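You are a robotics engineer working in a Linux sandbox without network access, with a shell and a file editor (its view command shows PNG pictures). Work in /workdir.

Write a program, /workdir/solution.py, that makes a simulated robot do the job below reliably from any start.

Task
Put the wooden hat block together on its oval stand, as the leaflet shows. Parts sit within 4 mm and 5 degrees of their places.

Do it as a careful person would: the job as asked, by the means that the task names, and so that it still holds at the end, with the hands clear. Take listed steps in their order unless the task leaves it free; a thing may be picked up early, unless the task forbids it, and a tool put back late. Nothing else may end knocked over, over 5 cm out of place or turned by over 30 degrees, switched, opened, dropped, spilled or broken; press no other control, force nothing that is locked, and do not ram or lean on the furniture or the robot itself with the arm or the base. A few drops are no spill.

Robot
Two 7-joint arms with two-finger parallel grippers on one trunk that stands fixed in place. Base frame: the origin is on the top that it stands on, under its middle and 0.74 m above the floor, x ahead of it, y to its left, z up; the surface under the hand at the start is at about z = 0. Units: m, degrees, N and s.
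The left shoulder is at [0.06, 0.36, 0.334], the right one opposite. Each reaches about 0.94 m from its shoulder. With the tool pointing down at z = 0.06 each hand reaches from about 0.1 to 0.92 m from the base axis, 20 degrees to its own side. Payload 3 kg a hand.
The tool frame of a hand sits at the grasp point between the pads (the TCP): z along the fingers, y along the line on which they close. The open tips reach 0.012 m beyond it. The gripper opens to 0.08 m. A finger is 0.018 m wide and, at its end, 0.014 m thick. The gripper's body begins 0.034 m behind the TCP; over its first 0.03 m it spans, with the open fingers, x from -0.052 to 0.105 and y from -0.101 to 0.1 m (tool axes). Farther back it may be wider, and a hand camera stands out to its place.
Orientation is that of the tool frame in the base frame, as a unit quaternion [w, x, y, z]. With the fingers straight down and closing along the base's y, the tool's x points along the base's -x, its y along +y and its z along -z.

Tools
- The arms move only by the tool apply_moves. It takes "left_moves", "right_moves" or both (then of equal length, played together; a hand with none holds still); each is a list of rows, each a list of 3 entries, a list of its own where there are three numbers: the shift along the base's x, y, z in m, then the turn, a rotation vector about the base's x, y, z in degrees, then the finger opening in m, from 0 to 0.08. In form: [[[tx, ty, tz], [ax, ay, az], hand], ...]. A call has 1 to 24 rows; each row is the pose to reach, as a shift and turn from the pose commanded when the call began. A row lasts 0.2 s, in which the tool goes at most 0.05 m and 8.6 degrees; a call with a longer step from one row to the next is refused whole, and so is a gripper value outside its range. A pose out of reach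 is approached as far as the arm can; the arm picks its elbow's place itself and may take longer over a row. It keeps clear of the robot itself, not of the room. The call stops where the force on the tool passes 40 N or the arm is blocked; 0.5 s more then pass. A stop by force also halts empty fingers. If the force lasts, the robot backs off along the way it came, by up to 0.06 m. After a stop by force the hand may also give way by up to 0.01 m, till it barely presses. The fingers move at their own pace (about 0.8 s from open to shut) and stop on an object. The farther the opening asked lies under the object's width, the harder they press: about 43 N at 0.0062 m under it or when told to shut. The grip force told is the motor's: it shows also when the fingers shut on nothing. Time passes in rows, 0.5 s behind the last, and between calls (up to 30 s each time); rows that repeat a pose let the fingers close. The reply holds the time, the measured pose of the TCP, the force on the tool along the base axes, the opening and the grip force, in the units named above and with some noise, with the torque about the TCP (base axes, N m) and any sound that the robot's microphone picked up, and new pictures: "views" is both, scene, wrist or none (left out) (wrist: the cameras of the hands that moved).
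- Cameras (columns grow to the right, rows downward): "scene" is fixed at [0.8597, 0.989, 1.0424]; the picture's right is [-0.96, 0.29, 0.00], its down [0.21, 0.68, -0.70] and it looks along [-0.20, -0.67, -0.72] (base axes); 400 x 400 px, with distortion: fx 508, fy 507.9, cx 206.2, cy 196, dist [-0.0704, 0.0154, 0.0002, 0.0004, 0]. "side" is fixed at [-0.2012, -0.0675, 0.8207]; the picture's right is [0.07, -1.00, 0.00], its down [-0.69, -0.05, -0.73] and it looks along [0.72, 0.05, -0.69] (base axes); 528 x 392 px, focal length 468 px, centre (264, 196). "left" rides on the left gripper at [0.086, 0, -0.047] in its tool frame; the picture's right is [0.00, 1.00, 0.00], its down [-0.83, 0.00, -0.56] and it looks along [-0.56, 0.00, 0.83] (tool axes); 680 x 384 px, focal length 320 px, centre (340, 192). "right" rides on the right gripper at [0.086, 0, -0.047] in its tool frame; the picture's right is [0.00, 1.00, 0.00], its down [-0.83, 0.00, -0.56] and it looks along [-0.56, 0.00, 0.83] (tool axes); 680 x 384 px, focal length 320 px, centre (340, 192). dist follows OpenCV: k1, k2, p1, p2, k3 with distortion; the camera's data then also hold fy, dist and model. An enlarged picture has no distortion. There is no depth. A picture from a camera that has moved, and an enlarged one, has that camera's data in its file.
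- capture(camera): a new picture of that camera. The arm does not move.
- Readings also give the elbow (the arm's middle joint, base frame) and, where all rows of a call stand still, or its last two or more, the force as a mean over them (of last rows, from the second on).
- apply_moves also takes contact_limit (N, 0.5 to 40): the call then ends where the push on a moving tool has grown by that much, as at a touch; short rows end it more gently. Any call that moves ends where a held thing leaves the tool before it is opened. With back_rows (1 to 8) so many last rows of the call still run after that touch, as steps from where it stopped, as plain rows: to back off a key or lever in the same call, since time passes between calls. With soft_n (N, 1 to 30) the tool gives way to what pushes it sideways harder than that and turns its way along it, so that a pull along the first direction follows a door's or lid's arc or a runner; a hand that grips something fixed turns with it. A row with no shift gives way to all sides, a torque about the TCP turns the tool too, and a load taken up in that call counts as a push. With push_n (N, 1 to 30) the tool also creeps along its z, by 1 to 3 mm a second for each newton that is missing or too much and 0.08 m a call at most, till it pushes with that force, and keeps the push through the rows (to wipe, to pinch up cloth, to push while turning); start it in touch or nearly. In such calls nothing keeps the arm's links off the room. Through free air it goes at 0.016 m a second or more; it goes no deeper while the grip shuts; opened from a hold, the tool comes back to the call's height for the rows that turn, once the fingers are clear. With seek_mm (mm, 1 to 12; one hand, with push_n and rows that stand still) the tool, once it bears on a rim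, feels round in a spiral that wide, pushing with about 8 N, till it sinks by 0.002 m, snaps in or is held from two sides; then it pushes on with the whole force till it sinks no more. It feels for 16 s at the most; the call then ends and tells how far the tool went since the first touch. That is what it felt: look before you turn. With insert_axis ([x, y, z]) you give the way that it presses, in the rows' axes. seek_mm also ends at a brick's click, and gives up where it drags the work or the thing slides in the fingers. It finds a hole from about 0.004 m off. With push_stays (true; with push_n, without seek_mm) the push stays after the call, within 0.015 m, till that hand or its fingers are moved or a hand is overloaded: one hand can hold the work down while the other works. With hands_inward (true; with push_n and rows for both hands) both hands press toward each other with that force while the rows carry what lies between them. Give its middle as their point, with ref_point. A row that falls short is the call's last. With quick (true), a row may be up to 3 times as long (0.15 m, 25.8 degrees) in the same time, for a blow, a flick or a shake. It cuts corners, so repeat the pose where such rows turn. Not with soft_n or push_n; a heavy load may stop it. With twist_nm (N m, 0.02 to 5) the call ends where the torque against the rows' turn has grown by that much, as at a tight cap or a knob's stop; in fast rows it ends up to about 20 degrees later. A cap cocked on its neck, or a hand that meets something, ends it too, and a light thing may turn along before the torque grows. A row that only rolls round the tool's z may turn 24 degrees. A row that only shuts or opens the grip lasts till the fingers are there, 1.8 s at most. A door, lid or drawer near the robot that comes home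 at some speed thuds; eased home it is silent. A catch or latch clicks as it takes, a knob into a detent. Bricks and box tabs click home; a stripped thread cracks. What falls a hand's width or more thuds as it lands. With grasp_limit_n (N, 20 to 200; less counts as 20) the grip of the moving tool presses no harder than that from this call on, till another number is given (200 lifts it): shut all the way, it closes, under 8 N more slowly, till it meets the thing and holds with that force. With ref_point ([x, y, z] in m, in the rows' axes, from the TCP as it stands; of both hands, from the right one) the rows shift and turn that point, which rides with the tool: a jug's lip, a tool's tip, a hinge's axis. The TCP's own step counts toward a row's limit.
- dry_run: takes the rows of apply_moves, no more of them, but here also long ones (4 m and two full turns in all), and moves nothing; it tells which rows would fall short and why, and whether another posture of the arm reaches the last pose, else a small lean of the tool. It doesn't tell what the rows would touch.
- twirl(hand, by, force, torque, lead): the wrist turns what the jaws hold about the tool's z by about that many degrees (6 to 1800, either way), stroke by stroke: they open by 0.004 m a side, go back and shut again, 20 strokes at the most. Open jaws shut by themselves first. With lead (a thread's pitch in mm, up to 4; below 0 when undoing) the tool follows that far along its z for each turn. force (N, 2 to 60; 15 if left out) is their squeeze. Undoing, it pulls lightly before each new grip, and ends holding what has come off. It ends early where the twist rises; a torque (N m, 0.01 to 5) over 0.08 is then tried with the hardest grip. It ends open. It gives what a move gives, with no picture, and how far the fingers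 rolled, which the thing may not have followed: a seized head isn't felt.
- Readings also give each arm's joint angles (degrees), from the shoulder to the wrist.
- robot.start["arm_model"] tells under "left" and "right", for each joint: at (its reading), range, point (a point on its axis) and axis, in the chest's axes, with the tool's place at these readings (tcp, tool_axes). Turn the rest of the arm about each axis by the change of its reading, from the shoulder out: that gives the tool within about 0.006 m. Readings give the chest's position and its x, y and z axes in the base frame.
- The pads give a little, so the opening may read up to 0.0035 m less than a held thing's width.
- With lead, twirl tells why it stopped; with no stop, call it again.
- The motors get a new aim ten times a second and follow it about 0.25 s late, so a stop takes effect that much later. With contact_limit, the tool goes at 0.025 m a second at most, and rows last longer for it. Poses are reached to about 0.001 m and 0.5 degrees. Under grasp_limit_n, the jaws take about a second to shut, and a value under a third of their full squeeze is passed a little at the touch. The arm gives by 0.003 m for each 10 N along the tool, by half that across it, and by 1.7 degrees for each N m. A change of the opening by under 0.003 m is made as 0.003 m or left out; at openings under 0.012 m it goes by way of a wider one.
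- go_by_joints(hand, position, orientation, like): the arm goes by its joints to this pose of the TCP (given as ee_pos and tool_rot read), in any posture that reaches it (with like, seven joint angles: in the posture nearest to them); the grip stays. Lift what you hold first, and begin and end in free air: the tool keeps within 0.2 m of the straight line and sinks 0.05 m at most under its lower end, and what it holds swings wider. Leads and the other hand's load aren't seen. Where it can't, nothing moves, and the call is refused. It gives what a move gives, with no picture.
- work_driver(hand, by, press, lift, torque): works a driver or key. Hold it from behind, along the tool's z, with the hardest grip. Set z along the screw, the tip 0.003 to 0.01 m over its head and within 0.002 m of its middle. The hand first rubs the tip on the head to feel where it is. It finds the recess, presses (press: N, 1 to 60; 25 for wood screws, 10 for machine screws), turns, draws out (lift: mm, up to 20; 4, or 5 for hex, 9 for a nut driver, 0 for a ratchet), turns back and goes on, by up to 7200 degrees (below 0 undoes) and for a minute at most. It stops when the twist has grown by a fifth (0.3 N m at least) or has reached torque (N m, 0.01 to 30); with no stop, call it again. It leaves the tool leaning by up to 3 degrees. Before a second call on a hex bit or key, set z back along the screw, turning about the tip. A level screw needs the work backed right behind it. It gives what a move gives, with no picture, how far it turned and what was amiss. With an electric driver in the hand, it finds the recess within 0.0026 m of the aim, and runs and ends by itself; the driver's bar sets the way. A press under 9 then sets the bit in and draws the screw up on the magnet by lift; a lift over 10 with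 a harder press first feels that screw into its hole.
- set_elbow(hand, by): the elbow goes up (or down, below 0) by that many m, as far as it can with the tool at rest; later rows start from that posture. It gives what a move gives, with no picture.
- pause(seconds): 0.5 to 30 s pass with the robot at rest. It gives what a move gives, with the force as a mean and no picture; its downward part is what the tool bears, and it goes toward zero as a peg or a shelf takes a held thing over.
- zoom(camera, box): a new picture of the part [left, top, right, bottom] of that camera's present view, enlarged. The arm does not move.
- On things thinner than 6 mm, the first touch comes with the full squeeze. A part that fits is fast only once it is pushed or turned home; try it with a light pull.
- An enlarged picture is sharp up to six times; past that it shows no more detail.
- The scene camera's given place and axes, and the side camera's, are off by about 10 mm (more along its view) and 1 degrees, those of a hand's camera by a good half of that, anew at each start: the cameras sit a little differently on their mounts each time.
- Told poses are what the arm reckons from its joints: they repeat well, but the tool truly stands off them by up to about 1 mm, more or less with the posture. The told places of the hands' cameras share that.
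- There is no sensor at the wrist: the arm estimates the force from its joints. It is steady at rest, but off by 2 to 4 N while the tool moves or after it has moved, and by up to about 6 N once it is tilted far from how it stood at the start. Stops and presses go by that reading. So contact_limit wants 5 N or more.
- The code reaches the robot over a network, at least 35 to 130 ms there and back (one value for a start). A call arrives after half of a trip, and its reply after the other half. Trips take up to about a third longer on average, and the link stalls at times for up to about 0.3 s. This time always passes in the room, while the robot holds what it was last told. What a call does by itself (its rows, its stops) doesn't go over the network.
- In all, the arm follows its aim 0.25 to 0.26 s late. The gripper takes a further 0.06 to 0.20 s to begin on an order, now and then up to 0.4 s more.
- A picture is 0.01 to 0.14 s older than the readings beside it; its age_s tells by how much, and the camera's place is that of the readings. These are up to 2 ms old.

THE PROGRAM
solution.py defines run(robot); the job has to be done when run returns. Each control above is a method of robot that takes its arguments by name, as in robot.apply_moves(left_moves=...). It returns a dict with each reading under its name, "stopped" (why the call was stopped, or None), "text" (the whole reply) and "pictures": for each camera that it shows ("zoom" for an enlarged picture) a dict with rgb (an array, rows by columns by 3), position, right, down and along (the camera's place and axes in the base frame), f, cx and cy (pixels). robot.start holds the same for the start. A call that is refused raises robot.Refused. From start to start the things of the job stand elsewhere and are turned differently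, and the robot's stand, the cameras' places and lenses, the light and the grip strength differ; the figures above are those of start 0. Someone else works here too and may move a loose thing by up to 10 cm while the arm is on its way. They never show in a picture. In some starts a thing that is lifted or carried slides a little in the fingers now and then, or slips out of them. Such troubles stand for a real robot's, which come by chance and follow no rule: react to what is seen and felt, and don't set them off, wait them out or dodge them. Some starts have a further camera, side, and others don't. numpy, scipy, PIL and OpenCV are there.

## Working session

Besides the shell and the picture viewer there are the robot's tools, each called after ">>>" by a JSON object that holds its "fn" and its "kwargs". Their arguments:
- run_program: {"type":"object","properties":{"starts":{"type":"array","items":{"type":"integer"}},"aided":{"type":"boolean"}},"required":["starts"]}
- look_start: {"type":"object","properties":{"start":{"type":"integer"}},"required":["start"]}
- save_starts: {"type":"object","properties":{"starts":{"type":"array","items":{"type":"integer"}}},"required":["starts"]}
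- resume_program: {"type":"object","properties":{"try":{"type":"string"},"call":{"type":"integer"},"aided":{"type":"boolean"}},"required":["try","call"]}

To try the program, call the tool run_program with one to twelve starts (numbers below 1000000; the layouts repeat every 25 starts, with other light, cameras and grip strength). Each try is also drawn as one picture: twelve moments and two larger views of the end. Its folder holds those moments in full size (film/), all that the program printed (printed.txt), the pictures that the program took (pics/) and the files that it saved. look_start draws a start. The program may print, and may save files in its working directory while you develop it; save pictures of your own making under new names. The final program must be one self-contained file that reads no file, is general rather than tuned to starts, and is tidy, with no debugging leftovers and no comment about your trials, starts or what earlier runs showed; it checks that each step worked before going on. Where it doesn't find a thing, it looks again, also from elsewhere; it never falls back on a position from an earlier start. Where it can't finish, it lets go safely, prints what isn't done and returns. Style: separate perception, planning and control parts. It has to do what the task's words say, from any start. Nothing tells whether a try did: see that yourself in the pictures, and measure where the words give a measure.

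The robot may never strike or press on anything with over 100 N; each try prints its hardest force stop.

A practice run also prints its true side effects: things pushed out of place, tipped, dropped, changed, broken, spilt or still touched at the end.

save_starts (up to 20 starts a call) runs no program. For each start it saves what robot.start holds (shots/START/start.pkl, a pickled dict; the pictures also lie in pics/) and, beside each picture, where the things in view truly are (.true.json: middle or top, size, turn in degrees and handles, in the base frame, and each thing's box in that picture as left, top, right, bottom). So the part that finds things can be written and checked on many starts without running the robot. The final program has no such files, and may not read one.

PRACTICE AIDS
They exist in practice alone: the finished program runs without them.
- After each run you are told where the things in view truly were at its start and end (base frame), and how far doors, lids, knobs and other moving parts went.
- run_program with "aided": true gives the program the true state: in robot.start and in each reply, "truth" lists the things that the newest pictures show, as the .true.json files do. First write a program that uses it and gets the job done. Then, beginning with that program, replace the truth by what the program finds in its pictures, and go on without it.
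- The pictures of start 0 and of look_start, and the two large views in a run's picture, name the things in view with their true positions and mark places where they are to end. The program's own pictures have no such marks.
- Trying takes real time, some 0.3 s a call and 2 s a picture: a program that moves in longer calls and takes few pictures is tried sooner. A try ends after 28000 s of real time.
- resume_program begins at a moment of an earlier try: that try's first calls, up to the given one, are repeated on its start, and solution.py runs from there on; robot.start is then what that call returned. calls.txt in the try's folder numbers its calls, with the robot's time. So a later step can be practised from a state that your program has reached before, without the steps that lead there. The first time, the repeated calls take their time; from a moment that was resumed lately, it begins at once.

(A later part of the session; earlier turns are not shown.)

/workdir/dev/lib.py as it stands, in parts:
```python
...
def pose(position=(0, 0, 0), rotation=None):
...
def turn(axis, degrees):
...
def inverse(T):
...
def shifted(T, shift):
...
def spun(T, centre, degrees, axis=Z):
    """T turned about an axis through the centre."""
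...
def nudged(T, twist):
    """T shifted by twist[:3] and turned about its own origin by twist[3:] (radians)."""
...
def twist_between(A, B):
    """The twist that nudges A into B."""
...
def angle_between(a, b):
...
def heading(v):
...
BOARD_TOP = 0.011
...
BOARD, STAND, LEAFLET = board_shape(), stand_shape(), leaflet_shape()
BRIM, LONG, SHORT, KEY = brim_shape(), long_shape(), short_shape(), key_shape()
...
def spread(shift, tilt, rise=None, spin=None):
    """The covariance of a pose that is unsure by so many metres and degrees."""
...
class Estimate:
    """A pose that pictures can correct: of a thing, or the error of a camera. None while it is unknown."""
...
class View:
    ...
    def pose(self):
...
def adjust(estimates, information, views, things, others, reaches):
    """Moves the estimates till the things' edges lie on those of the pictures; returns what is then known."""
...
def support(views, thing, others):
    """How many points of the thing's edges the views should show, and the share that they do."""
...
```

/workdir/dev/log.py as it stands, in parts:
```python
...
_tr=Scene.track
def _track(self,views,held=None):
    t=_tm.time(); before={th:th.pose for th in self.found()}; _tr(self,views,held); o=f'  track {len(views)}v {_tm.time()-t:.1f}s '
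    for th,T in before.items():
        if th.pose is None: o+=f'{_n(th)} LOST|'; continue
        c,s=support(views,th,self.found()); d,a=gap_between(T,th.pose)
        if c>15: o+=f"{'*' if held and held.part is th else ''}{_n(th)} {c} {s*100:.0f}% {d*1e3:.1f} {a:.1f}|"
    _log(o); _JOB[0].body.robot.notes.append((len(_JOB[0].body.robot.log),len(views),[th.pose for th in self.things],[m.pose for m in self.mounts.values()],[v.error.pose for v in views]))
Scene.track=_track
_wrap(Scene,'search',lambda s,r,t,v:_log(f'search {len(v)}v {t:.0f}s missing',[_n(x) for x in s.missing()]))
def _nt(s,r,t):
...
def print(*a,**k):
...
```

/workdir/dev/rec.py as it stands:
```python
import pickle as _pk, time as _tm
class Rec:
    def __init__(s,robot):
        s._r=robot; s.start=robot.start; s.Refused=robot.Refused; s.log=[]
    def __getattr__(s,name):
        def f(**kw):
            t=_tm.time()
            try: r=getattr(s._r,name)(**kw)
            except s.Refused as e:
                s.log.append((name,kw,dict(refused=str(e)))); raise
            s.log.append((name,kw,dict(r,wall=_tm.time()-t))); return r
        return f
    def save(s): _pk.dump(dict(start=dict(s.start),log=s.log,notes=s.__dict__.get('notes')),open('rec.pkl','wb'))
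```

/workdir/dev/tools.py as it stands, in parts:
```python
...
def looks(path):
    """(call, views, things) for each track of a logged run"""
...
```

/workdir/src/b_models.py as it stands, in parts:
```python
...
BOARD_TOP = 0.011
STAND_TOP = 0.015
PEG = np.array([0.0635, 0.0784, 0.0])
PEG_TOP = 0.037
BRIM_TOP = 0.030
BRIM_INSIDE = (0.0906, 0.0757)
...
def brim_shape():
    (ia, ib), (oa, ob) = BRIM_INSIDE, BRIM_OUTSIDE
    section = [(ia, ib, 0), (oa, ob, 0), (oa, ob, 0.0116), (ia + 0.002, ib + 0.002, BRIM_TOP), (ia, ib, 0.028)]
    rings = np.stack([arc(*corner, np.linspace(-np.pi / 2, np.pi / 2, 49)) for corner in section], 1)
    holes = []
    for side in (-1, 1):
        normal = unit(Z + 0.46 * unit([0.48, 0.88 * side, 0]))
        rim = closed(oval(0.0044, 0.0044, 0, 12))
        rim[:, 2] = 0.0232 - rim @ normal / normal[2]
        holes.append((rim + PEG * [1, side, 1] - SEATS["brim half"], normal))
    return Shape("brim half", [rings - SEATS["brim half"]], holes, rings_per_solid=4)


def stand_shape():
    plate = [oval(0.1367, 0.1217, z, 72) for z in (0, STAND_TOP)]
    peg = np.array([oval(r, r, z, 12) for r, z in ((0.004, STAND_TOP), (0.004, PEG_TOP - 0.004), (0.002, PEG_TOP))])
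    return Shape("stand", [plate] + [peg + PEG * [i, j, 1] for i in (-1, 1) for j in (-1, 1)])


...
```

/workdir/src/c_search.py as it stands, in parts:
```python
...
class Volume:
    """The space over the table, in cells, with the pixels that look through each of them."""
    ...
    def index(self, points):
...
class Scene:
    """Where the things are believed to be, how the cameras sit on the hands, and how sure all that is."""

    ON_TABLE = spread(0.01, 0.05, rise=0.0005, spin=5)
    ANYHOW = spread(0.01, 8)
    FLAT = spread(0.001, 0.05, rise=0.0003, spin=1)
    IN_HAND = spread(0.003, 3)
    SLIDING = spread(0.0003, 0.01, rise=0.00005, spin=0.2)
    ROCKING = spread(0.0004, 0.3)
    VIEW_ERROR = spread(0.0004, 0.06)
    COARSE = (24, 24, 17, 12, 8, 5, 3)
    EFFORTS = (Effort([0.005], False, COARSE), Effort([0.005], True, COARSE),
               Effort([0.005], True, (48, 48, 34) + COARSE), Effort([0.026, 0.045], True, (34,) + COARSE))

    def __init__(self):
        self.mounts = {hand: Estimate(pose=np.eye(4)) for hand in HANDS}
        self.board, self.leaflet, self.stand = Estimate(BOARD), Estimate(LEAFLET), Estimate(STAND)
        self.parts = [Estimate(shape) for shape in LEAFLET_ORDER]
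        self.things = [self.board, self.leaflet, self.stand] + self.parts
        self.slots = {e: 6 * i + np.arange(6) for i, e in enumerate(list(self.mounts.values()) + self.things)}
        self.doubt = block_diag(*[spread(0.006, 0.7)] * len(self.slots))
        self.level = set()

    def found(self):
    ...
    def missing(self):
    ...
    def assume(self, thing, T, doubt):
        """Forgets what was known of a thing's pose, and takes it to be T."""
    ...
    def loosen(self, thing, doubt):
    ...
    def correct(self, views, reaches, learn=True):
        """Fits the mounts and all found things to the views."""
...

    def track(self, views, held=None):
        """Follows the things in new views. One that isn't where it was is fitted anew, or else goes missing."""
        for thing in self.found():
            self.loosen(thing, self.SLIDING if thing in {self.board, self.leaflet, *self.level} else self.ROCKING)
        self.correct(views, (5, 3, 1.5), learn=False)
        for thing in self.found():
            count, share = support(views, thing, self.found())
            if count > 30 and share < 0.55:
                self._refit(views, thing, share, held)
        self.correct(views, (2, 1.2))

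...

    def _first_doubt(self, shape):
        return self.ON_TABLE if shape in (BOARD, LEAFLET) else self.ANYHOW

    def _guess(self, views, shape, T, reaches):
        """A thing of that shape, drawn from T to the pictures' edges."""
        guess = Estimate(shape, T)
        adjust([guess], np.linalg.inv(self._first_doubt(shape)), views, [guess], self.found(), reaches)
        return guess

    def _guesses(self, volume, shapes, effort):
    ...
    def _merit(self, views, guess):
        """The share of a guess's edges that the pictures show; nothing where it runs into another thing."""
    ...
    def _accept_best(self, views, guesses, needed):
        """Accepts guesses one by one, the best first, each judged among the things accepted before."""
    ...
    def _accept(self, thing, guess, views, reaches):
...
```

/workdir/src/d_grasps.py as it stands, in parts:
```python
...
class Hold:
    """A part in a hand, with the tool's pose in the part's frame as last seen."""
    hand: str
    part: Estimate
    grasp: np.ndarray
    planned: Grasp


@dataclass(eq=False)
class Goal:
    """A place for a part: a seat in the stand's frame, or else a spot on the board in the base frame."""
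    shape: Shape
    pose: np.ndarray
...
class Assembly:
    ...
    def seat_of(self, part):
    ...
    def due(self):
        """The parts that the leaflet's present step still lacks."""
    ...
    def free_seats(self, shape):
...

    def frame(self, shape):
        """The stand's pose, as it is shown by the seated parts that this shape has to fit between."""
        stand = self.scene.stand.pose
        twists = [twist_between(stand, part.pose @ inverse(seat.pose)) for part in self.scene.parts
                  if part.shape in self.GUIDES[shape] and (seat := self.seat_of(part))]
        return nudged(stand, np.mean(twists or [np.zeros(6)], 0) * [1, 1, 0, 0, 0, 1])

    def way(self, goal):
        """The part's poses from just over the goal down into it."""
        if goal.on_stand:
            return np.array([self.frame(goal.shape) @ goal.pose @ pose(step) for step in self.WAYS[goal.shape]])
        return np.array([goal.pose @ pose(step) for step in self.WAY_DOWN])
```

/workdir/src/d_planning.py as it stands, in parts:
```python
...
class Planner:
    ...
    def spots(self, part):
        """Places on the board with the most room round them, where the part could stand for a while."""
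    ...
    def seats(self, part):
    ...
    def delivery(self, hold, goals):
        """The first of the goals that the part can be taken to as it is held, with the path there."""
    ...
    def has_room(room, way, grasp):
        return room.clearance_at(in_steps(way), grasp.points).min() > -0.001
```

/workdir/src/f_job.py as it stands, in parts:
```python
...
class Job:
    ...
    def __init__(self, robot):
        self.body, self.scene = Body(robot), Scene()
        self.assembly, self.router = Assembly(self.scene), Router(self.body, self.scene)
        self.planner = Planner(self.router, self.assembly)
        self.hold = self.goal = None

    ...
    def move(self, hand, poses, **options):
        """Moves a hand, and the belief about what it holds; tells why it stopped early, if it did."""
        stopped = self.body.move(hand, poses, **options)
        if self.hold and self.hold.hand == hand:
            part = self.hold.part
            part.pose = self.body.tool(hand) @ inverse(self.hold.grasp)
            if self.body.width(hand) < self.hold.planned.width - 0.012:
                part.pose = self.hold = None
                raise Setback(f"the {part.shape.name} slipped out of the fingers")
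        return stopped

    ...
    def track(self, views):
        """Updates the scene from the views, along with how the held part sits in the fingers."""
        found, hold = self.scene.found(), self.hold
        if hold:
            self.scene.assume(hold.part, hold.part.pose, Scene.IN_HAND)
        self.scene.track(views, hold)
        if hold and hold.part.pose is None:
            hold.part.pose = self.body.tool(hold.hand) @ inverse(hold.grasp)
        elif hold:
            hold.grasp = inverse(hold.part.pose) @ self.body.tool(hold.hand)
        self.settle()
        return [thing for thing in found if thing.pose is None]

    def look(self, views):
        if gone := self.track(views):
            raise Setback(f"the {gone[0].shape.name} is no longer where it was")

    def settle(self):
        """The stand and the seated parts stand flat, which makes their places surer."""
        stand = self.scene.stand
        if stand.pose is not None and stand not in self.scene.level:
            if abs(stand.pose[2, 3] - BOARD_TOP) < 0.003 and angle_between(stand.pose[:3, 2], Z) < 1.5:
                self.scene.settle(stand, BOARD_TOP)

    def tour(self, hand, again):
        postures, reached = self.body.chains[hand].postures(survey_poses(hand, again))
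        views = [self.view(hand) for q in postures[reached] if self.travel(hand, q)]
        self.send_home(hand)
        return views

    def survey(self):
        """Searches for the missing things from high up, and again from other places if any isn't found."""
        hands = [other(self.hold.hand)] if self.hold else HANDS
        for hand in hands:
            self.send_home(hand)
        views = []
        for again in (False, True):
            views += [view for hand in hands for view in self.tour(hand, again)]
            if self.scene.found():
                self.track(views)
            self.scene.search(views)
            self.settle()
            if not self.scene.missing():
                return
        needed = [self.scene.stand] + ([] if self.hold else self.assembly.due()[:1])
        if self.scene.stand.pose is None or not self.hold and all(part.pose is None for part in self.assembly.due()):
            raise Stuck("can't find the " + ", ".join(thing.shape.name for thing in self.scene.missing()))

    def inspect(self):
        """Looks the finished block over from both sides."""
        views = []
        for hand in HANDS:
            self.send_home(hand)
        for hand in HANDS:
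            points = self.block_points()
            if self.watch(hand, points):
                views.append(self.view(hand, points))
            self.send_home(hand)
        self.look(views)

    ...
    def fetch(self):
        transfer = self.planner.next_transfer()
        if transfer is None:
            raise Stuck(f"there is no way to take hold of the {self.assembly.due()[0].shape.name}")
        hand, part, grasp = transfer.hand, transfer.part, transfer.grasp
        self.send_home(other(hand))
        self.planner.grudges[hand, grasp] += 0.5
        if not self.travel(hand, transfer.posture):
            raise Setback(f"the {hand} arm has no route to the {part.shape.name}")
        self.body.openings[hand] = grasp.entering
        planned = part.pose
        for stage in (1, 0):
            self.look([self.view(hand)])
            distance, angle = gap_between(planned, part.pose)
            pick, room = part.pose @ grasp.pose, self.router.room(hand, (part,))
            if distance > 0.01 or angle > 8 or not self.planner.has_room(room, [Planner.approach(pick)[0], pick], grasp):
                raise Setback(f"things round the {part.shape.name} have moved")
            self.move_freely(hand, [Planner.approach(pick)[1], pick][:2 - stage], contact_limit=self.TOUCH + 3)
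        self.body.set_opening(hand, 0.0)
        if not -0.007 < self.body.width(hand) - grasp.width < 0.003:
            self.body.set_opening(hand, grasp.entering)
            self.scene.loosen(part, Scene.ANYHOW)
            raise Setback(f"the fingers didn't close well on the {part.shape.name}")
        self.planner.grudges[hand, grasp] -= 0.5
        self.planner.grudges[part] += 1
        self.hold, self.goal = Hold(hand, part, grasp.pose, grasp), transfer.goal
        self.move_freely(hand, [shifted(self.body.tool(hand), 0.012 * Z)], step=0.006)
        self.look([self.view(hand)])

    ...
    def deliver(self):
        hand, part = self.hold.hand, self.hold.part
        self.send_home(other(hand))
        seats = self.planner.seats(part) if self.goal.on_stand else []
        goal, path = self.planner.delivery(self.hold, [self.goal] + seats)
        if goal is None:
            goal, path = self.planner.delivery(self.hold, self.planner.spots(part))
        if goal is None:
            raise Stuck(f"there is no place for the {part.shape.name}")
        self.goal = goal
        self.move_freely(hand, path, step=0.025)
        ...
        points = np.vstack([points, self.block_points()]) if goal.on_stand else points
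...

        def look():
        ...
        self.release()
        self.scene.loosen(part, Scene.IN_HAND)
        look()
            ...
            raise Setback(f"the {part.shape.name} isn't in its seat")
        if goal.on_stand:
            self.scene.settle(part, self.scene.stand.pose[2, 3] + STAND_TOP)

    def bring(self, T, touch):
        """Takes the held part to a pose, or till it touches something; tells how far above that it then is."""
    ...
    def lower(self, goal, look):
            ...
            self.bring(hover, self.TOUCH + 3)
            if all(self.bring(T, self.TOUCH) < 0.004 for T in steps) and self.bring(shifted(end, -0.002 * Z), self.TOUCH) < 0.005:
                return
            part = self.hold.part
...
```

```bash
cd /workdir; python - <<'E'
p='src/b_models.py'; s=open(p).read()
s=s.replace("STAND_TOP = 0.015\n","STAND_TOP = 0.0158\n").replace("PEG_TOP = 0.037\n","PEG_TOP = 0.0377\n")
s=s.replace("for z in (0, STAND_TOP)]","for z in (0.0018, STAND_TOP)]").replace("(oa, ob, 0), (oa","(oa, ob, 0.0007), (oa")
open(p,'w').write(s)
E
cd dev; cat > tmp_a.py <<'E'
from tools import *
from collections import defaultdict
acc=defaultdict(list)
for r in sorted(glob.glob('../runs/01[45]*/rec.pkl')):
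    for call,mk,things in looks(r):
        views=mk()
        for t in things:
            c,s=support(views,t,things)
            if c>30: acc[(t.shape.name[:2],'up' if t.pose[2,3]>.02 else 'lo',30 if c<80 else 80 if c<160 else 160)].append(s)
for k in sorted(acc): print(*k,len(acc[k]),np.percentile(acc[k],[0,3,50]).round(2),end=' | ')
E
export OMP_NUM_THREADS=1 OPENBLAS_NUM_THREADS=1; python tmp_a.py
```

```text
bo lo 30 58 [0.81 0.93 0.99] | bo lo 80 92 [0.94 0.96 0.99] | bo lo 160 167 [0.93 0.96 0.99] | br lo 30 15 [0.67 0.67 0.86] | br lo 80 7 [0.66 0.67 0.93] | br lo 160 60 [0.68 0.71 0.82] | br up 30 52 [0.42 0.47 0.84] | br up 80 92 [0.43 0.47 0.9 ] | br up 160 275 [0.55 0.67 0.83] | ke lo 30 40 [0.63 0.68 0.9 ] | ke lo 80 28 [0.68 0.69 0.89] | ke lo 160 18 [0.77 0.77 0.94] | ke up 30 12 [0.55 0.55 0.75] | ke up 80 11 [0.67 0.68 0.81] | ke up 160 41 [0.71 0.72 0.84] | le lo 30 75 [0.59 0.69 0.81] | le lo 80 44 [0.59 0.69 0.77] | le lo 160 23 [0.72 0.72 0.78] | lo lo 30 44 [0.74 0.84 0.96] | lo lo 80 57 [0.79 0.83 0.97] | lo lo 160 28 [0.87 0.87 0.97] | lo up 30 43 [0.52 0.67 0.84] | lo up 80 84 [0.66 0.76 0.94] | lo up 160 132 [0.76 0.77 0.92] | sh lo 30 69 [0.66 0.7  0.91] | sh lo 80 120 [0.72 0.77 0.93] | sh lo 160 47 [0.85 0.86 0.92] | sh up 30 23 [0.71 0.76 0.87] | sh up 80 100 [0.63 0.66 0.9 ] | sh up 160 7 [0.66 0.67 0.7 ] | st lo 30 53 [0.54 0.62 0.87] | st lo 80 123 [0.62 0.66 0.82] | st lo 160 110 [0.65 0.71 0.84] | 
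```

```bash
cd /workdir; python - <<'E'
p='src/c_search.py'; s=open(p).read()
old=s[s.index("    def track(self"):s.index("    def _first_doubt(")]
new='''    def track(self, views, hold=None):
        """Follows the things in new views. One that isn't where it was is fitted anew, or else goes missing."""
        for thing in self.found():
            self.loosen(thing, self.SLIDING if thing in self.level else self.ROCKING)
        self.correct(views, (5, 3, 1.5), learn=False)
        for thing in self.found():
            count, share = support(views, thing, self.found())
            least, needed = (100, 0.4) if thing in self.level else (30, 0.55)
            if count > least and share < needed:
                self._refit(views, thing, share, hold if hold and hold.part is thing else None)
        self.correct(views, (2, 1.2))

    def _refit(self, views, thing, share, hold):
        last, starts = thing.pose, [thing.pose]
        if hold:
            tool = last @ hold.grasp
            starts += [shifted(spun(last, tool[:3, 3], swing, tool[:3, 1]), -sunk * Z)
                       for swing in (0, -12, 12, -25, 25) for sunk in (0.003, 0.012)]
        thing.pose = None
        guesses = [self._guess(views, thing.shape, T, reaches, hold and self.in_hand(T, hold.grasp, 3))
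                   for T in starts for reaches in (self.COARSE, self.FINE)]
        best = max(guesses, key=lambda guess: self._merit(views, guess))
        if self._merit(views, best) > max(0.62, share + 0.15):
            self.assume(thing, best.pose, self.in_hand(best.pose, hold.grasp) if hold else self._first_doubt(thing.shape))
        elif hold:
            thing.pose = last
        else:
            self.lose(thing, last)

    def lose(self, thing, last):
        thing.pose, self.last_seen[thing] = None, last

    @staticmethod
    def in_hand(T, grasp, freedom=1):
        """The doubt about a held part's pose: it can slide and swing between the pads, and do little else."""
        axes = (T @ grasp)[:3, :3]
        rates = block_diag(axes, axes)
        rates[:3, 3:] = np.cross(axes.T, -T[:3, :3] @ grasp[:3, 3]).T
        loose = np.r_[0.0025 * freedom, 0.0005, 0.0025 * freedom, np.radians([0.8, 3 * freedom, 0.8])]
        return rates @ np.diag(loose ** 2) @ rates.T

    def settle(self, thing, floor):
        """Makes use of knowing that a thing stands flat at that height."""
        self.assume(thing, pose(thing.pose[:3, 3] * [1, 1, 0] + floor * Z) @ turn(Z, heading(thing.pose[:3, 0])), self.FLAT)
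        self.level.add(thing)

    def search(self, views, hints=()):
        """Finds the missing things: the board first, since it shows how the cameras sit. Hints are tried first."""
        hints = [Estimate(thing.shape, T) for thing, T in self.last_seen.items() if thing.pose is None] + list(hints)
        self._accept_best(views, [self._guess(views, hint.shape, hint.pose, self.FINE) for hint in hints], 0.65)
        if self.board.pose is None:
            guesses = self._guesses(Volume(views), [BOARD], self.EFFORTS[0])
            if not guesses:
                return
            self._accept(self.board, max(guesses, key=lambda guess: self._merit(views, guess)), views, self.COARSE)
        volume = Volume(views) if self.missing() else None
        for effort in self.EFFORTS:
            for shapes in ((STAND, BRIM), (LEAFLET,), (LONG,), (KEY, SHORT)):
                shapes = [shape for shape in shapes if any(thing.shape is shape for thing in self.missing())]
                self._accept_best(views, self._guesses(volume, shapes, effort), 0.6 if LEAFLET in shapes else 0.68)
        self.correct(views, (5, 2))
        for thing, floor in ((self.board, 0), (self.leaflet, 0), (self.stand, BOARD_TOP)):
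            if thing.pose is not None and abs(thing.pose[2, 3] - floor) < 0.004 and angle_between(thing.pose[:3, 2], Z) < 2:
                self.settle(thing, floor)

'''
s=s.replace(old,new)
s=s.replace('''    def _guess(self, views, shape, T, reaches):''','''    def _guess(self, views, shape, T, reaches, doubt=None):''')
s=s.replace("adjust([guess], np.linalg.inv(self._first_doubt(shape)), views,","adjust([guess], np.linalg.inv(self._first_doubt(shape) if doubt is None else doubt), views,")
s=s.replace("    IN_HAND = spread(0.003, 3)\n","    RELEASED = spread(0.003, 3)\n")
s=s.replace("FLAT = spread(0.001, 0.05, rise=0.0003, spin=1)","FLAT = spread(0.001, 0.02, rise=0.0002, spin=1)")
s=s.replace("SLIDING = spread(0.0003, 0.01, rise=0.00005, spin=0.2)","SLIDING = spread(0.0003, 0, rise=0, spin=0.15)")
s=s.replace("    EFFORTS = ","    FINE = (8, 5, 3, 2)\n    EFFORTS = ")
s=s.replace("        self.level = set()\n","        self.level, self.last_seen = set(), {}\n")
open(p,'w').write(s)

p='src/d_grasps.py'; s=open(p).read()
s=s.replace('''    grasp: np.ndarray
    planned: Grasp
''','''    grasp: np.ndarray
    planned: Grasp

    def centre(self):
        """Keeps of the grasp's change only what the pads allow: sliding and swinging between them."""
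        change = twist_between(np.eye(4), inverse(self.planned.pose) @ self.grasp)
        self.grasp = self.planned.pose @ nudged(np.eye(4), change * [1, 0.3, 1, 0.5, 1, 0.5])
''')
open(p,'w').write(s)

p='src/d_planning.py'; s=open(p).read()
s=s.replace("grasp.points).min() > -0.001","grasp.points).min() > -0.002")
open(p,'w').write(s)

p='src/f_job.py'; s=open(p).read()
old=s[s.index("        if hold:\n            self.scene.assume(hold.part"):s.index("    def look(self")]
new='''        if hold:
            hold.centre()
            T = self.body.tool(hold.hand) @ inverse(hold.grasp)
            self.scene.assume(hold.part, T, Scene.in_hand(T, hold.grasp))
        self.scene.track(views, hold)
        if hold:
            hold.grasp = inverse(hold.part.pose) @ self.body.tool(hold.hand)
        return [thing for thing in found if thing.pose is None]

'''
s=s.replace(old,new)
s=s[:s.index("    def settle(self):")]+s[s.index("    def tour("):]
s=s.replace('''            self.scene.search(views)
            self.settle()
''','''            self.scene.search(views, self.assembly.vacancies())
            self.settle_seated()
''')
s=s.replace("        needed = [self.scene.stand] + ([] if self.hold else self.assembly.due()[:1])\n","")
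s=s.replace('''    def inspect(self):''','''    def settle_seated(self):
        for part in self.scene.parts:
            if part not in self.scene.level and self.assembly.seat_of(part) and not (self.hold and self.hold.part is part):
                self.scene.settle(part, self.scene.stand.pose[2, 3] + STAND_TOP)

    def inspect(self):''')
s=s.replace('''        if goal.on_stand:
            self.scene.settle(part, self.scene.stand.pose[2, 3] + STAND_TOP)
''','''        self.settle_seated()
''')
s=s.replace("self.scene.loosen(part, Scene.IN_HAND)","self.scene.loosen(part, Scene.RELEASED)")
s=s.replace("                part.pose = self.hold = None\n","                self.hold = None\n                self.scene.lose(part, part.pose)\n")
s=s.replace("self.hold, self.goal = Hold(hand, part, grasp.pose, grasp), transfer.goal\n","self.hold, self.goal = Hold(hand, part, grasp.pose, grasp), transfer.goal\n        self.origin = Goal(part.shape, part.pose, on_stand=False)\n")
s=s.replace("self.hold = self.goal = None","self.hold = self.goal = self.origin = None")
old=s[s.index("        seats = self.planner.seats(part) if"):s.index("        if goal is None:\n            raise Stuck")]
new='''        goals = [] if self.goal is None else [self.goal] + (self.planner.seats(part) if self.goal.on_stand else [])
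        goal, path = self.planner.delivery(self.hold, goals + self.planner.spots(part) + [self.origin])
'''
s=s.replace(old,new)
s=s.replace('''            if all(self.bring(T, self.TOUCH) < 0.004 for T in steps) and self.bring(shifted(end, -0.002 * Z), self.TOUCH) < 0.005:
''','''            beyond = 0.003 if goal.on_stand else 0.006
            if all(self.bring(T, self.TOUCH) < 0.004 for T in steps) and self.bring(shifted(end, -beyond * Z), self.TOUCH) < 2.2 * beyond:
''')
open(p,'w').write(s)
p='src/d_grasps.py'; s=open(p).read()
s=s.replace('''    def frame(self, shape):''','''    def vacancies(self):
        """The seats in which a missing part could be."""
        if self.scene.stand.pose is None:
            return []
        return [Estimate(shape, self.scene.stand.pose @ seat.pose) for shape in self.seats for seat in self.free_seats(shape)
                if any(part.shape is shape and part.pose is None for part in self.scene.parts)]

    def frame(self, shape):''')
s=s.replace('''        return np.array([goal.pose @ pose(step) for step in self.WAY_DOWN])''','''        return np.array([shifted(goal.pose, step) for step in self.WAY_DOWN])''')
open(p,'w').write(s)
E
sed -i 's/def _track(self,views,held=None)/def _track(self,views,held=None)/; s/lambda s,r,t,v:_log/lambda s,r,t,v,h:_log/' dev/log.py
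cat > dev/sum.py <<'E'
import sys,glob,re
for f in sorted(glob.glob(f'/workdir/runs/{sys.argv[1]}*/log.txt')):
    L=open(f).read().split('\n'); o=f.split('/')[-2]+' '
    for l in L:
        if l.startswith('PLAN'):
            m=l.split(); o+=' '+(m[2][0].upper()+m[3]+('' if 'seat True' in l else '>park') if len(m)>3 else 'NONE')
        elif l.startswith('PRINT S'): o+='!'
        elif l.startswith('search'): o+=' S'+l.split('missing')[1].replace("'",'').replace(' ','').replace('[]','')
        elif 'STOP' in l and 'changed by as much' not in l: o+='#'
        elif re.match(r'#\d+ t\d+ . \d+r d\[0.0, 0.0, [1-9]\d+\.\d\].* o0 clNone',l) and ', 12.0]' not in l: o+='^'
        elif l.startswith('wall'): o+=' '+l.split()[1]
    print(o)
E
python dev/build.py rec.py log.py; python dev/sum.py 015
```

```text
015_start0  S Rbr! S Rbr# Rbr# Rlo# Rlo# Lsh Lsh Lke>park^^^^^^^^!^ 538s
015_start10  S Rbr 85s
015_start3  S Lbr Rbr Rlo# Rlo Lsh Lsh Lke 453s
015_start4  S Rbr# Rbr# Rlo Llo^ Lsh!^ S[br] S[br] S[br] S[br] 473s
015_start5  S Rbr# Rbr#! S Rbr# Rlo Llo Lsh Lsh Lke 499s
015_start6  S Lbr Rbr Rlo# Llo Lsh Lke>park Lsh Lke 433s
015_start7  S Lbr Rbr# Rlo# Llo Lsh Lsh Lke 467s
015_start9  S Lbr Lbr Rlo Llo Lsh Lsh! S[br] S[br] 409s
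```

>>> {"fn": "run_program", "kwargs": {"starts": [0,4,9,10,11,12,13,14,15,16,17,18]}}

```text
start 0: the program ran to its end; ended at 418 s after 244 calls; force stops 0; side effects: none; picture: runs/016_start0/film.png
truly, at the start (base frame, m): oval block stand middle [0.523, -0.05, 0.03], turned 93.0 degrees; brim half middle [0.534, -0.258, 0.026], turned -87.0 degrees; brim half middle [0.579, -0.423, 0.026], turned -84.0 degrees; long crown piece middle [0.376, 0.165, 0.063], turned 18.0 degrees; long crown piece middle [0.517, 0.262, 0.063], turned 98.0 degrees; short crown piece middle [0.658, 0.154, 0.063], turned 157.0 degrees; short crown piece middle [0.599, 0.229, 0.063], turned 90.0 degrees; key piece middle [0.654, 0.437, 0.025], turned -38.0 degrees; hat board middle [0.523, -0.05, 0.006], turned 93.0 degrees
truly, at the end (base frame, m): oval block stand middle [0.523, -0.05, 0.03], turned 93.0 degrees; brim half middle [0.527, -0.117, 0.042], turned -87.0 degrees; brim half middle [0.52, 0.017, 0.042], turned 93.0 degrees; long crown piece middle [0.575, -0.047, 0.079], turned -87.0 degrees; long crown piece middle [0.473, -0.053, 0.079], turned 93.0 degrees; short crown piece middle [0.527, -0.114, 0.079], turned -87.0 degrees; short crown piece middle [0.52, 0.014, 0.079], turned 93.0 degrees; key piece middle [0.524, -0.05, 0.089], turned -87.0 degrees
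Setback: the key piece is no longer where it was
The hat block is put together.

start 4: the program ran to its end; ended at 345 s after 197 calls; force stops 0; side effects: none; picture: runs/016_start4/film.png
truly, at the start (base frame, m): oval block stand middle [0.531, -0.034, 0.03], turned 89.0 degrees; brim half middle [0.527, -0.243, 0.026], turned -91.0 degrees; brim half middle [0.554, -0.398, 0.026], turned 87.0 degrees; long crown piece middle [0.386, 0.215, 0.063], turned 71.0 degrees; long crown piece middle [0.521, 0.241, 0.063], turned 87.0 degrees; short crown piece middle [0.651, 0.169, 0.063], turned 93.0 degrees; short crown piece middle [0.686, 0.262, 0.063], turned -75.0 degrees; key piece middle [0.622, 0.362, 0.073], turned 14.0 degrees; hat board middle [0.531, -0.034, 0.006], turned 89.0 degrees
truly, at the end (base frame, m): oval block stand middle [0.531, -0.034, 0.03], turned 89.0 degrees; brim half middle [0.53, -0.101, 0.042], turned -91.0 degrees; brim half middle [0.533, 0.033, 0.042], turned 89.0 degrees; long crown piece middle [0.481, -0.033, 0.079], turned 89.0 degrees; long crown piece middle [0.582, -0.035, 0.079], turned -91.0 degrees; short crown piece middle [0.533, 0.03, 0.079], turned 89.0 degrees; short crown piece middle [0.53, -0.098, 0.079], turned -91.0 degrees; key piece middle [0.532, -0.034, 0.089], turned 88.0 degrees
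The hat block is put together.

start 9: the program did not end by itself; ended at 39 s after 20 calls; force stops 0; side effects: none; picture: runs/016_start9/film.png
truly, at the start (base frame, m): oval block stand middle [0.515, 0.08, 0.03], turned 87.0 degrees; brim half middle [0.506, -0.128, 0.026], turned -93.0 degrees; brim half middle [0.454, -0.339, 0.025], turned 134.0 degrees; long crown piece middle [0.401, 0.352, 0.063], turned -123.0 degrees; long crown piece middle [0.512, 0.355, 0.063], turned 85.0 degrees; short crown piece middle [0.662, 0.273, 0.063], turned 66.0 degrees; short crown piece middle [0.617, 0.351, 0.063], turned 84.0 degrees; key piece middle [0.574, 0.573, 0.025], turned 166.0 degrees; hat board middle [0.515, 0.08, 0.006], turned 87.0 degrees; leaflet middle [0.183, 0.045, 0.133], turned 83.0 degrees
truly, at the end (base frame, m): oval block stand middle [0.515, 0.08, 0.03], turned 87.0 degrees; brim half middle [0.506, -0.128, 0.026], turned -93.0 degrees; brim half middle [0.454, -0.339, 0.025], turned 134.0 degrees; long crown piece middle [0.401, 0.352, 0.063], turned -123.0 degrees; long crown piece middle [0.512, 0.355, 0.063], turned 85.0 degrees; short crown piece middle [0.662, 0.273, 0.063], turned 66.0 degrees; short crown piece middle [0.617, 0.351, 0.063], turned 84.0 degrees; key piece middle [0.574, 0.573, 0.025], turned 166.0 degrees; yellow scrap tray middle [0.48, -0.655, 0.013], turned 90.0 degrees

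start 10: the program did not end by itself; ended at 36 s after 20 calls; force stops 0; side effects: none; picture: runs/016_start10/film.png
truly, at the start (base frame, m): oval block stand middle [0.513, -0.028, 0.03], turned 86.0 degrees; brim half middle [0.5, -0.236, 0.026], turned -94.0 degrees; brim half middle [0.414, -0.419, 0.026], turned 98.0 degrees; long crown piece middle [0.433, 0.29, 0.063], turned -85.0 degrees; long crown piece middle [0.516, 0.247, 0.063], turned 84.0 degrees; short crown piece middle [0.61, 0.156, 0.063], turned 90.0 degrees; short crown piece middle [0.621, 0.24, 0.063], turned 83.0 degrees; key piece middle [0.603, 0.357, 0.073], turned -76.0 degrees; hat board middle [0.513, -0.028, 0.006], turned 86.0 degrees
truly, at the end (base frame, m): oval block stand middle [0.513, -0.028, 0.03], turned 86.0 degrees; brim half middle [0.5, -0.236, 0.026], turned -94.0 degrees; brim half middle [0.414, -0.419, 0.026], turned 98.0 degrees; long crown piece middle [0.433, 0.29, 0.063], turned -85.0 degrees; long crown piece middle [0.516, 0.247, 0.063], turned 84.0 degrees; short crown piece middle [0.61, 0.156, 0.063], turned 90.0 degrees; short crown piece middle [0.621, 0.24, 0.063], turned 83.0 degrees; key piece middle [0.603, 0.357, 0.073], turned -76.0 degrees

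start 11: the program did not end by itself; ended at 36 s after 20 calls; force stops 0; side effects: none; picture: runs/016_start11/film.png
truly, at the start (base frame, m): oval block stand middle [0.522, 0.014, 0.03], turned 89.0 degrees; brim half middle [0.518, -0.195, 0.026], turned -91.0 degrees; brim half middle [0.511, -0.363, 0.026], turned 78.0 degrees; long crown piece middle [0.359, 0.285, 0.062], turned -50.0 degrees; long crown piece middle [0.513, 0.289, 0.063], turned 87.0 degrees; short crown piece middle [0.597, 0.231, 0.063], turned 79.0 degrees; short crown piece middle [0.679, 0.281, 0.063], turned -145.0 degrees; key piece middle [0.644, 0.416, 0.073], turned -156.0 degrees; hat board middle [0.522, 0.014, 0.006], turned 89.0 degrees; leaflet middle [0.23, -0.026, 0.133], turned 91.0 degrees
truly, at the end (base frame, m): oval block stand middle [0.522, 0.014, 0.03], turned 89.0 degrees; brim half middle [0.518, -0.195, 0.026], turned -91.0 degrees; brim half middle [0.511, -0.363, 0.026], turned 78.0 degrees; long crown piece middle [0.359, 0.285, 0.062], turned -50.0 degrees; long crown piece middle [0.513, 0.289, 0.063], turned 87.0 degrees; short crown piece middle [0.597, 0.231, 0.063], turned 79.0 degrees; short crown piece middle [0.679, 0.281, 0.063], turned -145.0 degrees; key piece middle [0.644, 0.416, 0.073], turned -156.0 degrees

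start 12: the program ran to its end; ended at 241 s after 130 calls; force stops 0; side effects: hat side0 is still touched; picture: runs/016_start12/film.png
truly, at the start (base frame, m): oval block stand middle [0.524, 0.081, 0.03], turned 89.0 degrees; brim half middle [0.521, -0.128, 0.026], turned -91.0 degrees; brim half middle [0.564, -0.331, 0.026], turned -78.0 degrees; long crown piece middle [0.357, 0.396, 0.061], turned -133.0 degrees; long crown piece middle [0.485, 0.392, 0.063], turned -90.0 degrees; short crown piece middle [0.65, 0.281, 0.063], turned 168.0 degrees; short crown piece middle [0.618, 0.355, 0.063], turned 86.0 degrees; key piece middle [0.649, 0.484, 0.073], turned 140.0 degrees; hat board middle [0.524, 0.081, 0.006], turned 89.0 degrees
truly, at the end (base frame, m): oval block stand middle [0.524, 0.081, 0.03], turned 89.0 degrees; brim half middle [0.524, 0.014, 0.042], turned -91.0 degrees; brim half middle [0.526, 0.148, 0.042], turned 89.0 degrees; long crown piece middle [0.357, 0.396, 0.073], turned -132.0 degrees; long crown piece middle [0.576, 0.08, 0.079], turned -91.0 degrees; short crown piece middle [0.65, 0.281, 0.063], turned 168.0 degrees; short crown piece middle [0.618, 0.355, 0.063], turned 86.0 degrees; key piece middle [0.649, 0.484, 0.073], turned 140.0 degrees; hat board middle [0.524, 0.081, 0.006], turned 89.0 degrees; leaflet middle [0.21, 0.027, 0.133], turned 83.0 degrees; yellow scrap tray middle [0.48, -0.655, 0.013], turned 90.0 degrees
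Setback: the long crown piece slipped out of the fingers
Not done: there is no place for the long crown piece

start 13: the program ran to its end; ended at 260 s after 144 calls; force stops 0; side effects: none; picture: runs/016_start13/film.png
truly, at the start (base frame, m): oval block stand middle [0.522, -0.115, 0.03], turned 91.0 degrees; brim half middle [0.525, -0.323, 0.026], turned -89.0 degrees; brim half middle [0.518, -0.537, 0.025], turned 36.0 degrees; long crown piece middle [0.377, 0.196, 0.063], turned 117.0 degrees; long crown piece middle [0.503, 0.16, 0.063], turned 89.0 degrees; short crown piece middle [0.659, 0.076, 0.063], turned -81.0 degrees; short crown piece middle [0.608, 0.161, 0.063], turned 88.0 degrees; key piece middle [0.662, 0.252, 0.073], turned 88.0 degrees; hat board middle [0.522, -0.115, 0.006], turned 91.0 degrees
truly, at the end (base frame, m): oval block stand middle [0.522, -0.115, 0.03], turned 91.0 degrees; brim half middle [0.523, -0.182, 0.042], turned -89.0 degrees; brim half middle [0.521, -0.048, 0.042], turned 91.0 degrees; long crown piece middle [0.472, -0.115, 0.079], turned 91.0 degrees; long crown piece middle [0.566, -0.111, 0.079], turned -87.0 degrees; short crown piece middle [0.659, 0.076, 0.063], turned -81.0 degrees; short crown piece middle [0.608, 0.161, 0.063], turned 88.0 degrees; key piece middle [0.662, 0.252, 0.073], turned 88.0 degrees; hat board middle [0.522, -0.115, 0.006], turned 91.0 degrees; leaflet middle [0.162, -0.01, 0.133], turned 90.0 degrees
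Setback: the short crown piece is no longer where it was
Setback: the right arm has no route home
Setback: the right arm has no route home
Setback: the right arm has no route home
Setback: the right arm has no route home
Setback: the right arm has no route home
Setback: the right arm has no route home
Setback: the right arm has no route home
Setback: the right arm has no route home
Setback: the right arm has no route home
Setback: the right arm has no route home
Setback: the right arm has no route home
Setback: the right arm has no route home
Setback: the right arm has no route home
Setback: the right arm has no route home
Setback: the right arm has no route home
Setback: the right arm has no route home
Setback: the right arm has no route home
Setback: the right arm has no route home
Setback: the right arm has no route home
Setback: the right arm has no route home
Setback: the right arm has no route home
Setback: the right arm has no route home
Setback: the right arm has no route home
Setback: the right arm has no route home
Setback: the right arm has no route home
Setback: the right arm has no route home
Not done: too many setbacks

start 14: the program ran to its end; ended at 310 s after 141 calls; force stops 0; side effects: none; picture: runs/016_start14/film.png
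truly, at the start (base frame, m): oval block stand middle [0.523, 0.074, 0.03], turned 91.0 degrees; brim half middle [0.525, -0.135, 0.026], turned -89.0 degrees; brim half middle [0.524, -0.332, 0.026], turned -73.0 degrees; long crown piece middle [0.375, 0.351, 0.063], turned -9.0 degrees; long crown piece middle [0.506, 0.348, 0.063], turned 89.0 degrees; short crown piece middle [0.607, 0.264, 0.063], turned 95.0 degrees; short crown piece middle [0.657, 0.37, 0.063], turned 2.0 degrees; key piece middle [0.61, 0.464, 0.073], turned -107.0 degrees; hat board middle [0.523, 0.074, 0.006], turned 91.0 degrees; leaflet middle [0.209, -0.039, 0.133], turned 98.0 degrees
truly, at the end (base frame, m): oval block stand middle [0.523, 0.073, 0.03], turned 91.0 degrees; brim half middle [0.524, 0.007, 0.042], turned -90.0 degrees; brim half middle [0.524, -0.332, 0.026], turned -73.0 degrees; long crown piece middle [0.375, 0.351, 0.063], turned -9.0 degrees; long crown piece middle [0.506, 0.348, 0.063], turned 89.0 degrees; short crown piece middle [0.607, 0.264, 0.063], turned 95.0 degrees; short crown piece middle [0.657, 0.37, 0.063], turned 2.0 degrees; key piece middle [0.61, 0.464, 0.073], turned -107.0 degrees; yellow scrap tray middle [0.48, -0.655, 0.013], turned 90.0 degrees
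Setback: the brim half is no longer where it was
Not done: can't find the brim half

start 15: the program did not end by itself; ended at 36 s after 20 calls; force stops 0; side effects: none; picture: runs/016_start15/film.png
truly, at the start (base frame, m): oval block stand middle [0.439, -0.007, 0.03], turned 133.0 degrees; brim half middle [0.581, -0.159, 0.026], turned -47.0 degrees; brim half middle [0.757, -0.267, 0.026], turned 114.0 degrees; long crown piece middle [0.164, 0.086, 0.063], turned -24.0 degrees; long crown piece middle [0.24, 0.184, 0.063], turned 131.0 degrees; short crown piece middle [0.412, 0.245, 0.063], turned -53.0 degrees; short crown piece middle [0.346, 0.292, 0.063], turned -98.0 degrees; key piece middle [0.267, 0.376, 0.073], turned -25.0 degrees; hat board middle [0.439, -0.007, 0.006], turned 133.0 degrees; yellow scrap tray middle [0.944, -0.548, 0.013], turned 135.0 degrees; black heel tip middle [1.025, -0.409, 0.005], turned 129.0 degrees
truly, at the end (base frame, m): oval block stand middle [0.439, -0.007, 0.03], turned 133.0 degrees; brim half middle [0.581, -0.159, 0.026], turned -47.0 degrees; brim half middle [0.757, -0.267, 0.026], turned 114.0 degrees; long crown piece middle [0.164, 0.086, 0.063], turned -24.0 degrees; long crown piece middle [0.24, 0.184, 0.063], turned 131.0 degrees; short crown piece middle [0.412, 0.245, 0.063], turned -53.0 degrees; short crown piece middle [0.346, 0.292, 0.063], turned -98.0 degrees; key piece middle [0.267, 0.376, 0.073], turned -25.0 degrees; leaflet middle [0.254, -0.298, 0.133], turned 137.0 degrees

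start 16: the program ran to its end; ended at 464 s after 253 calls; force stops 0; side effects: none; picture: runs/016_start16/film.png
truly, at the start (base frame, m): oval block stand middle [0.533, 0.076, 0.03], turned 91.0 degrees; brim half middle [0.536, -0.133, 0.026], turned -89.0 degrees; brim half middle [0.538, -0.259, 0.026], turned -89.0 degrees; long crown piece middle [0.351, 0.337, 0.061], turned -177.0 degrees; long crown piece middle [0.515, 0.351, 0.063], turned 89.0 degrees; short crown piece middle [0.587, 0.313, 0.063], turned 172.0 degrees; short crown piece middle [0.672, 0.367, 0.063], turned -119.0 degrees; key piece middle [0.561, 0.588, 0.025], turned 178.0 degrees; hat board middle [0.533, 0.076, 0.006], turned 91.0 degrees; leaflet middle [0.207, -0.024, 0.133], turned 83.0 degrees
truly, at the end (base frame, m): oval block stand middle [0.533, 0.076, 0.03], turned 91.0 degrees; brim half middle [0.532, 0.143, 0.042], turned 91.0 degrees; brim half middle [0.535, 0.009, 0.042], turned -89.0 degrees; long crown piece middle [0.483, 0.076, 0.079], turned 91.0 degrees; long crown piece middle [0.585, 0.076, 0.079], turned -89.0 degrees; short crown piece middle [0.533, 0.14, 0.079], turned 91.0 degrees; short crown piece middle [0.535, 0.013, 0.079], turned -89.0 degrees; key piece middle [0.506, 0.286, 0.047], turned 121.0 degrees; yellow scrap tray middle [0.48, -0.655, 0.013], turned 90.0 degrees
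Setback: the brim half slipped out of the fingers
Setback: the key piece slipped out of the fingers
The hat block is put together.

start 17: the program ran to its end; ended at 331 s after 196 calls; force stops 0; side effects: none; picture: runs/016_start17/film.png
truly, at the start (base frame, m): oval block stand middle [0.536, -0.034, 0.03], turned -5.0 degrees; brim half middle [0.496, -0.241, 0.026], turned -94.0 degrees; brim half middle [0.487, -0.366, 0.026], turned -94.0 degrees; long crown piece middle [0.327, 0.119, 0.052], turned -108.0 degrees; long crown piece middle [0.514, 0.243, 0.063], turned 84.0 degrees; short crown piece middle [0.648, 0.156, 0.063], turned -118.0 degrees; short crown piece middle [0.619, 0.235, 0.063], turned 83.0 degrees; key piece middle [0.638, 0.349, 0.073], turned 69.0 degrees; hat board middle [0.51, -0.033, 0.006], turned 86.0 degrees
truly, at the end (base frame, m): oval block stand middle [0.536, -0.034, 0.03], turned -5.0 degrees; brim half middle [0.469, -0.029, 0.042], turned 175.0 degrees; brim half middle [0.603, -0.04, 0.042], turned -5.0 degrees; long crown piece middle [0.532, -0.084, 0.079], turned 175.0 degrees; long crown piece middle [0.54, 0.016, 0.079], turned -5.0 degrees; short crown piece middle [0.472, -0.028, 0.079], turned 175.0 degrees; short crown piece middle [0.6, -0.04, 0.079], turned -5.0 degrees; key piece middle [0.536, -0.034, 0.089], turned -5.0 degrees
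The hat block is put together.

start 18: the program ran to its end; ended at 254 s after 170 calls; force stops 0; side effects: hat brim1 is still touched; picture: runs/016_start18/film.png
truly, at the start (base frame, m): oval block stand middle [0.514, 0.078, 0.03], turned 89.0 degrees; brim half middle [0.511, -0.13, 0.026], turned -91.0 degrees; brim half middle [0.456, -0.298, 0.026], turned -90.0 degrees; long crown piece middle [0.382, 0.319, 0.063], turned 76.0 degrees; long crown piece middle [0.502, 0.353, 0.063], turned 87.0 degrees; short crown piece middle [0.601, 0.267, 0.063], turned 93.0 degrees; short crown piece middle [0.607, 0.352, 0.063], turned 86.0 degrees; key piece middle [0.604, 0.48, 0.073], turned -37.0 degrees; hat board middle [0.514, 0.078, 0.006], turned 89.0 degrees
truly, at the end (base frame, m): oval block stand middle [0.508, 0.081, 0.052], turned 88.0 degrees; brim half middle [0.506, 0.013, 0.053], turned -92.0 degrees; brim half middle [0.513, 0.146, 0.094], turned 86.0 degrees; long crown piece middle [0.382, 0.319, 0.063], turned 76.0 degrees; long crown piece middle [0.502, 0.353, 0.063], turned 87.0 degrees; short crown piece middle [0.601, 0.267, 0.063], turned 93.0 degrees; short crown piece middle [0.607, 0.352, 0.063], turned 86.0 degrees; key piece middle [0.604, 0.48, 0.073], turned -37.0 degrees; hat board middle [0.514, 0.078, 0.006], turned 89.0 degrees; leaflet middle [0.185, 0.02, 0.133], turned 85.0 degrees
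Setback: the brim half is no longer where it was
Setback: the brim half is no longer where it was
Setback: the stand is no longer where it was
Not done: can't find the stand
```

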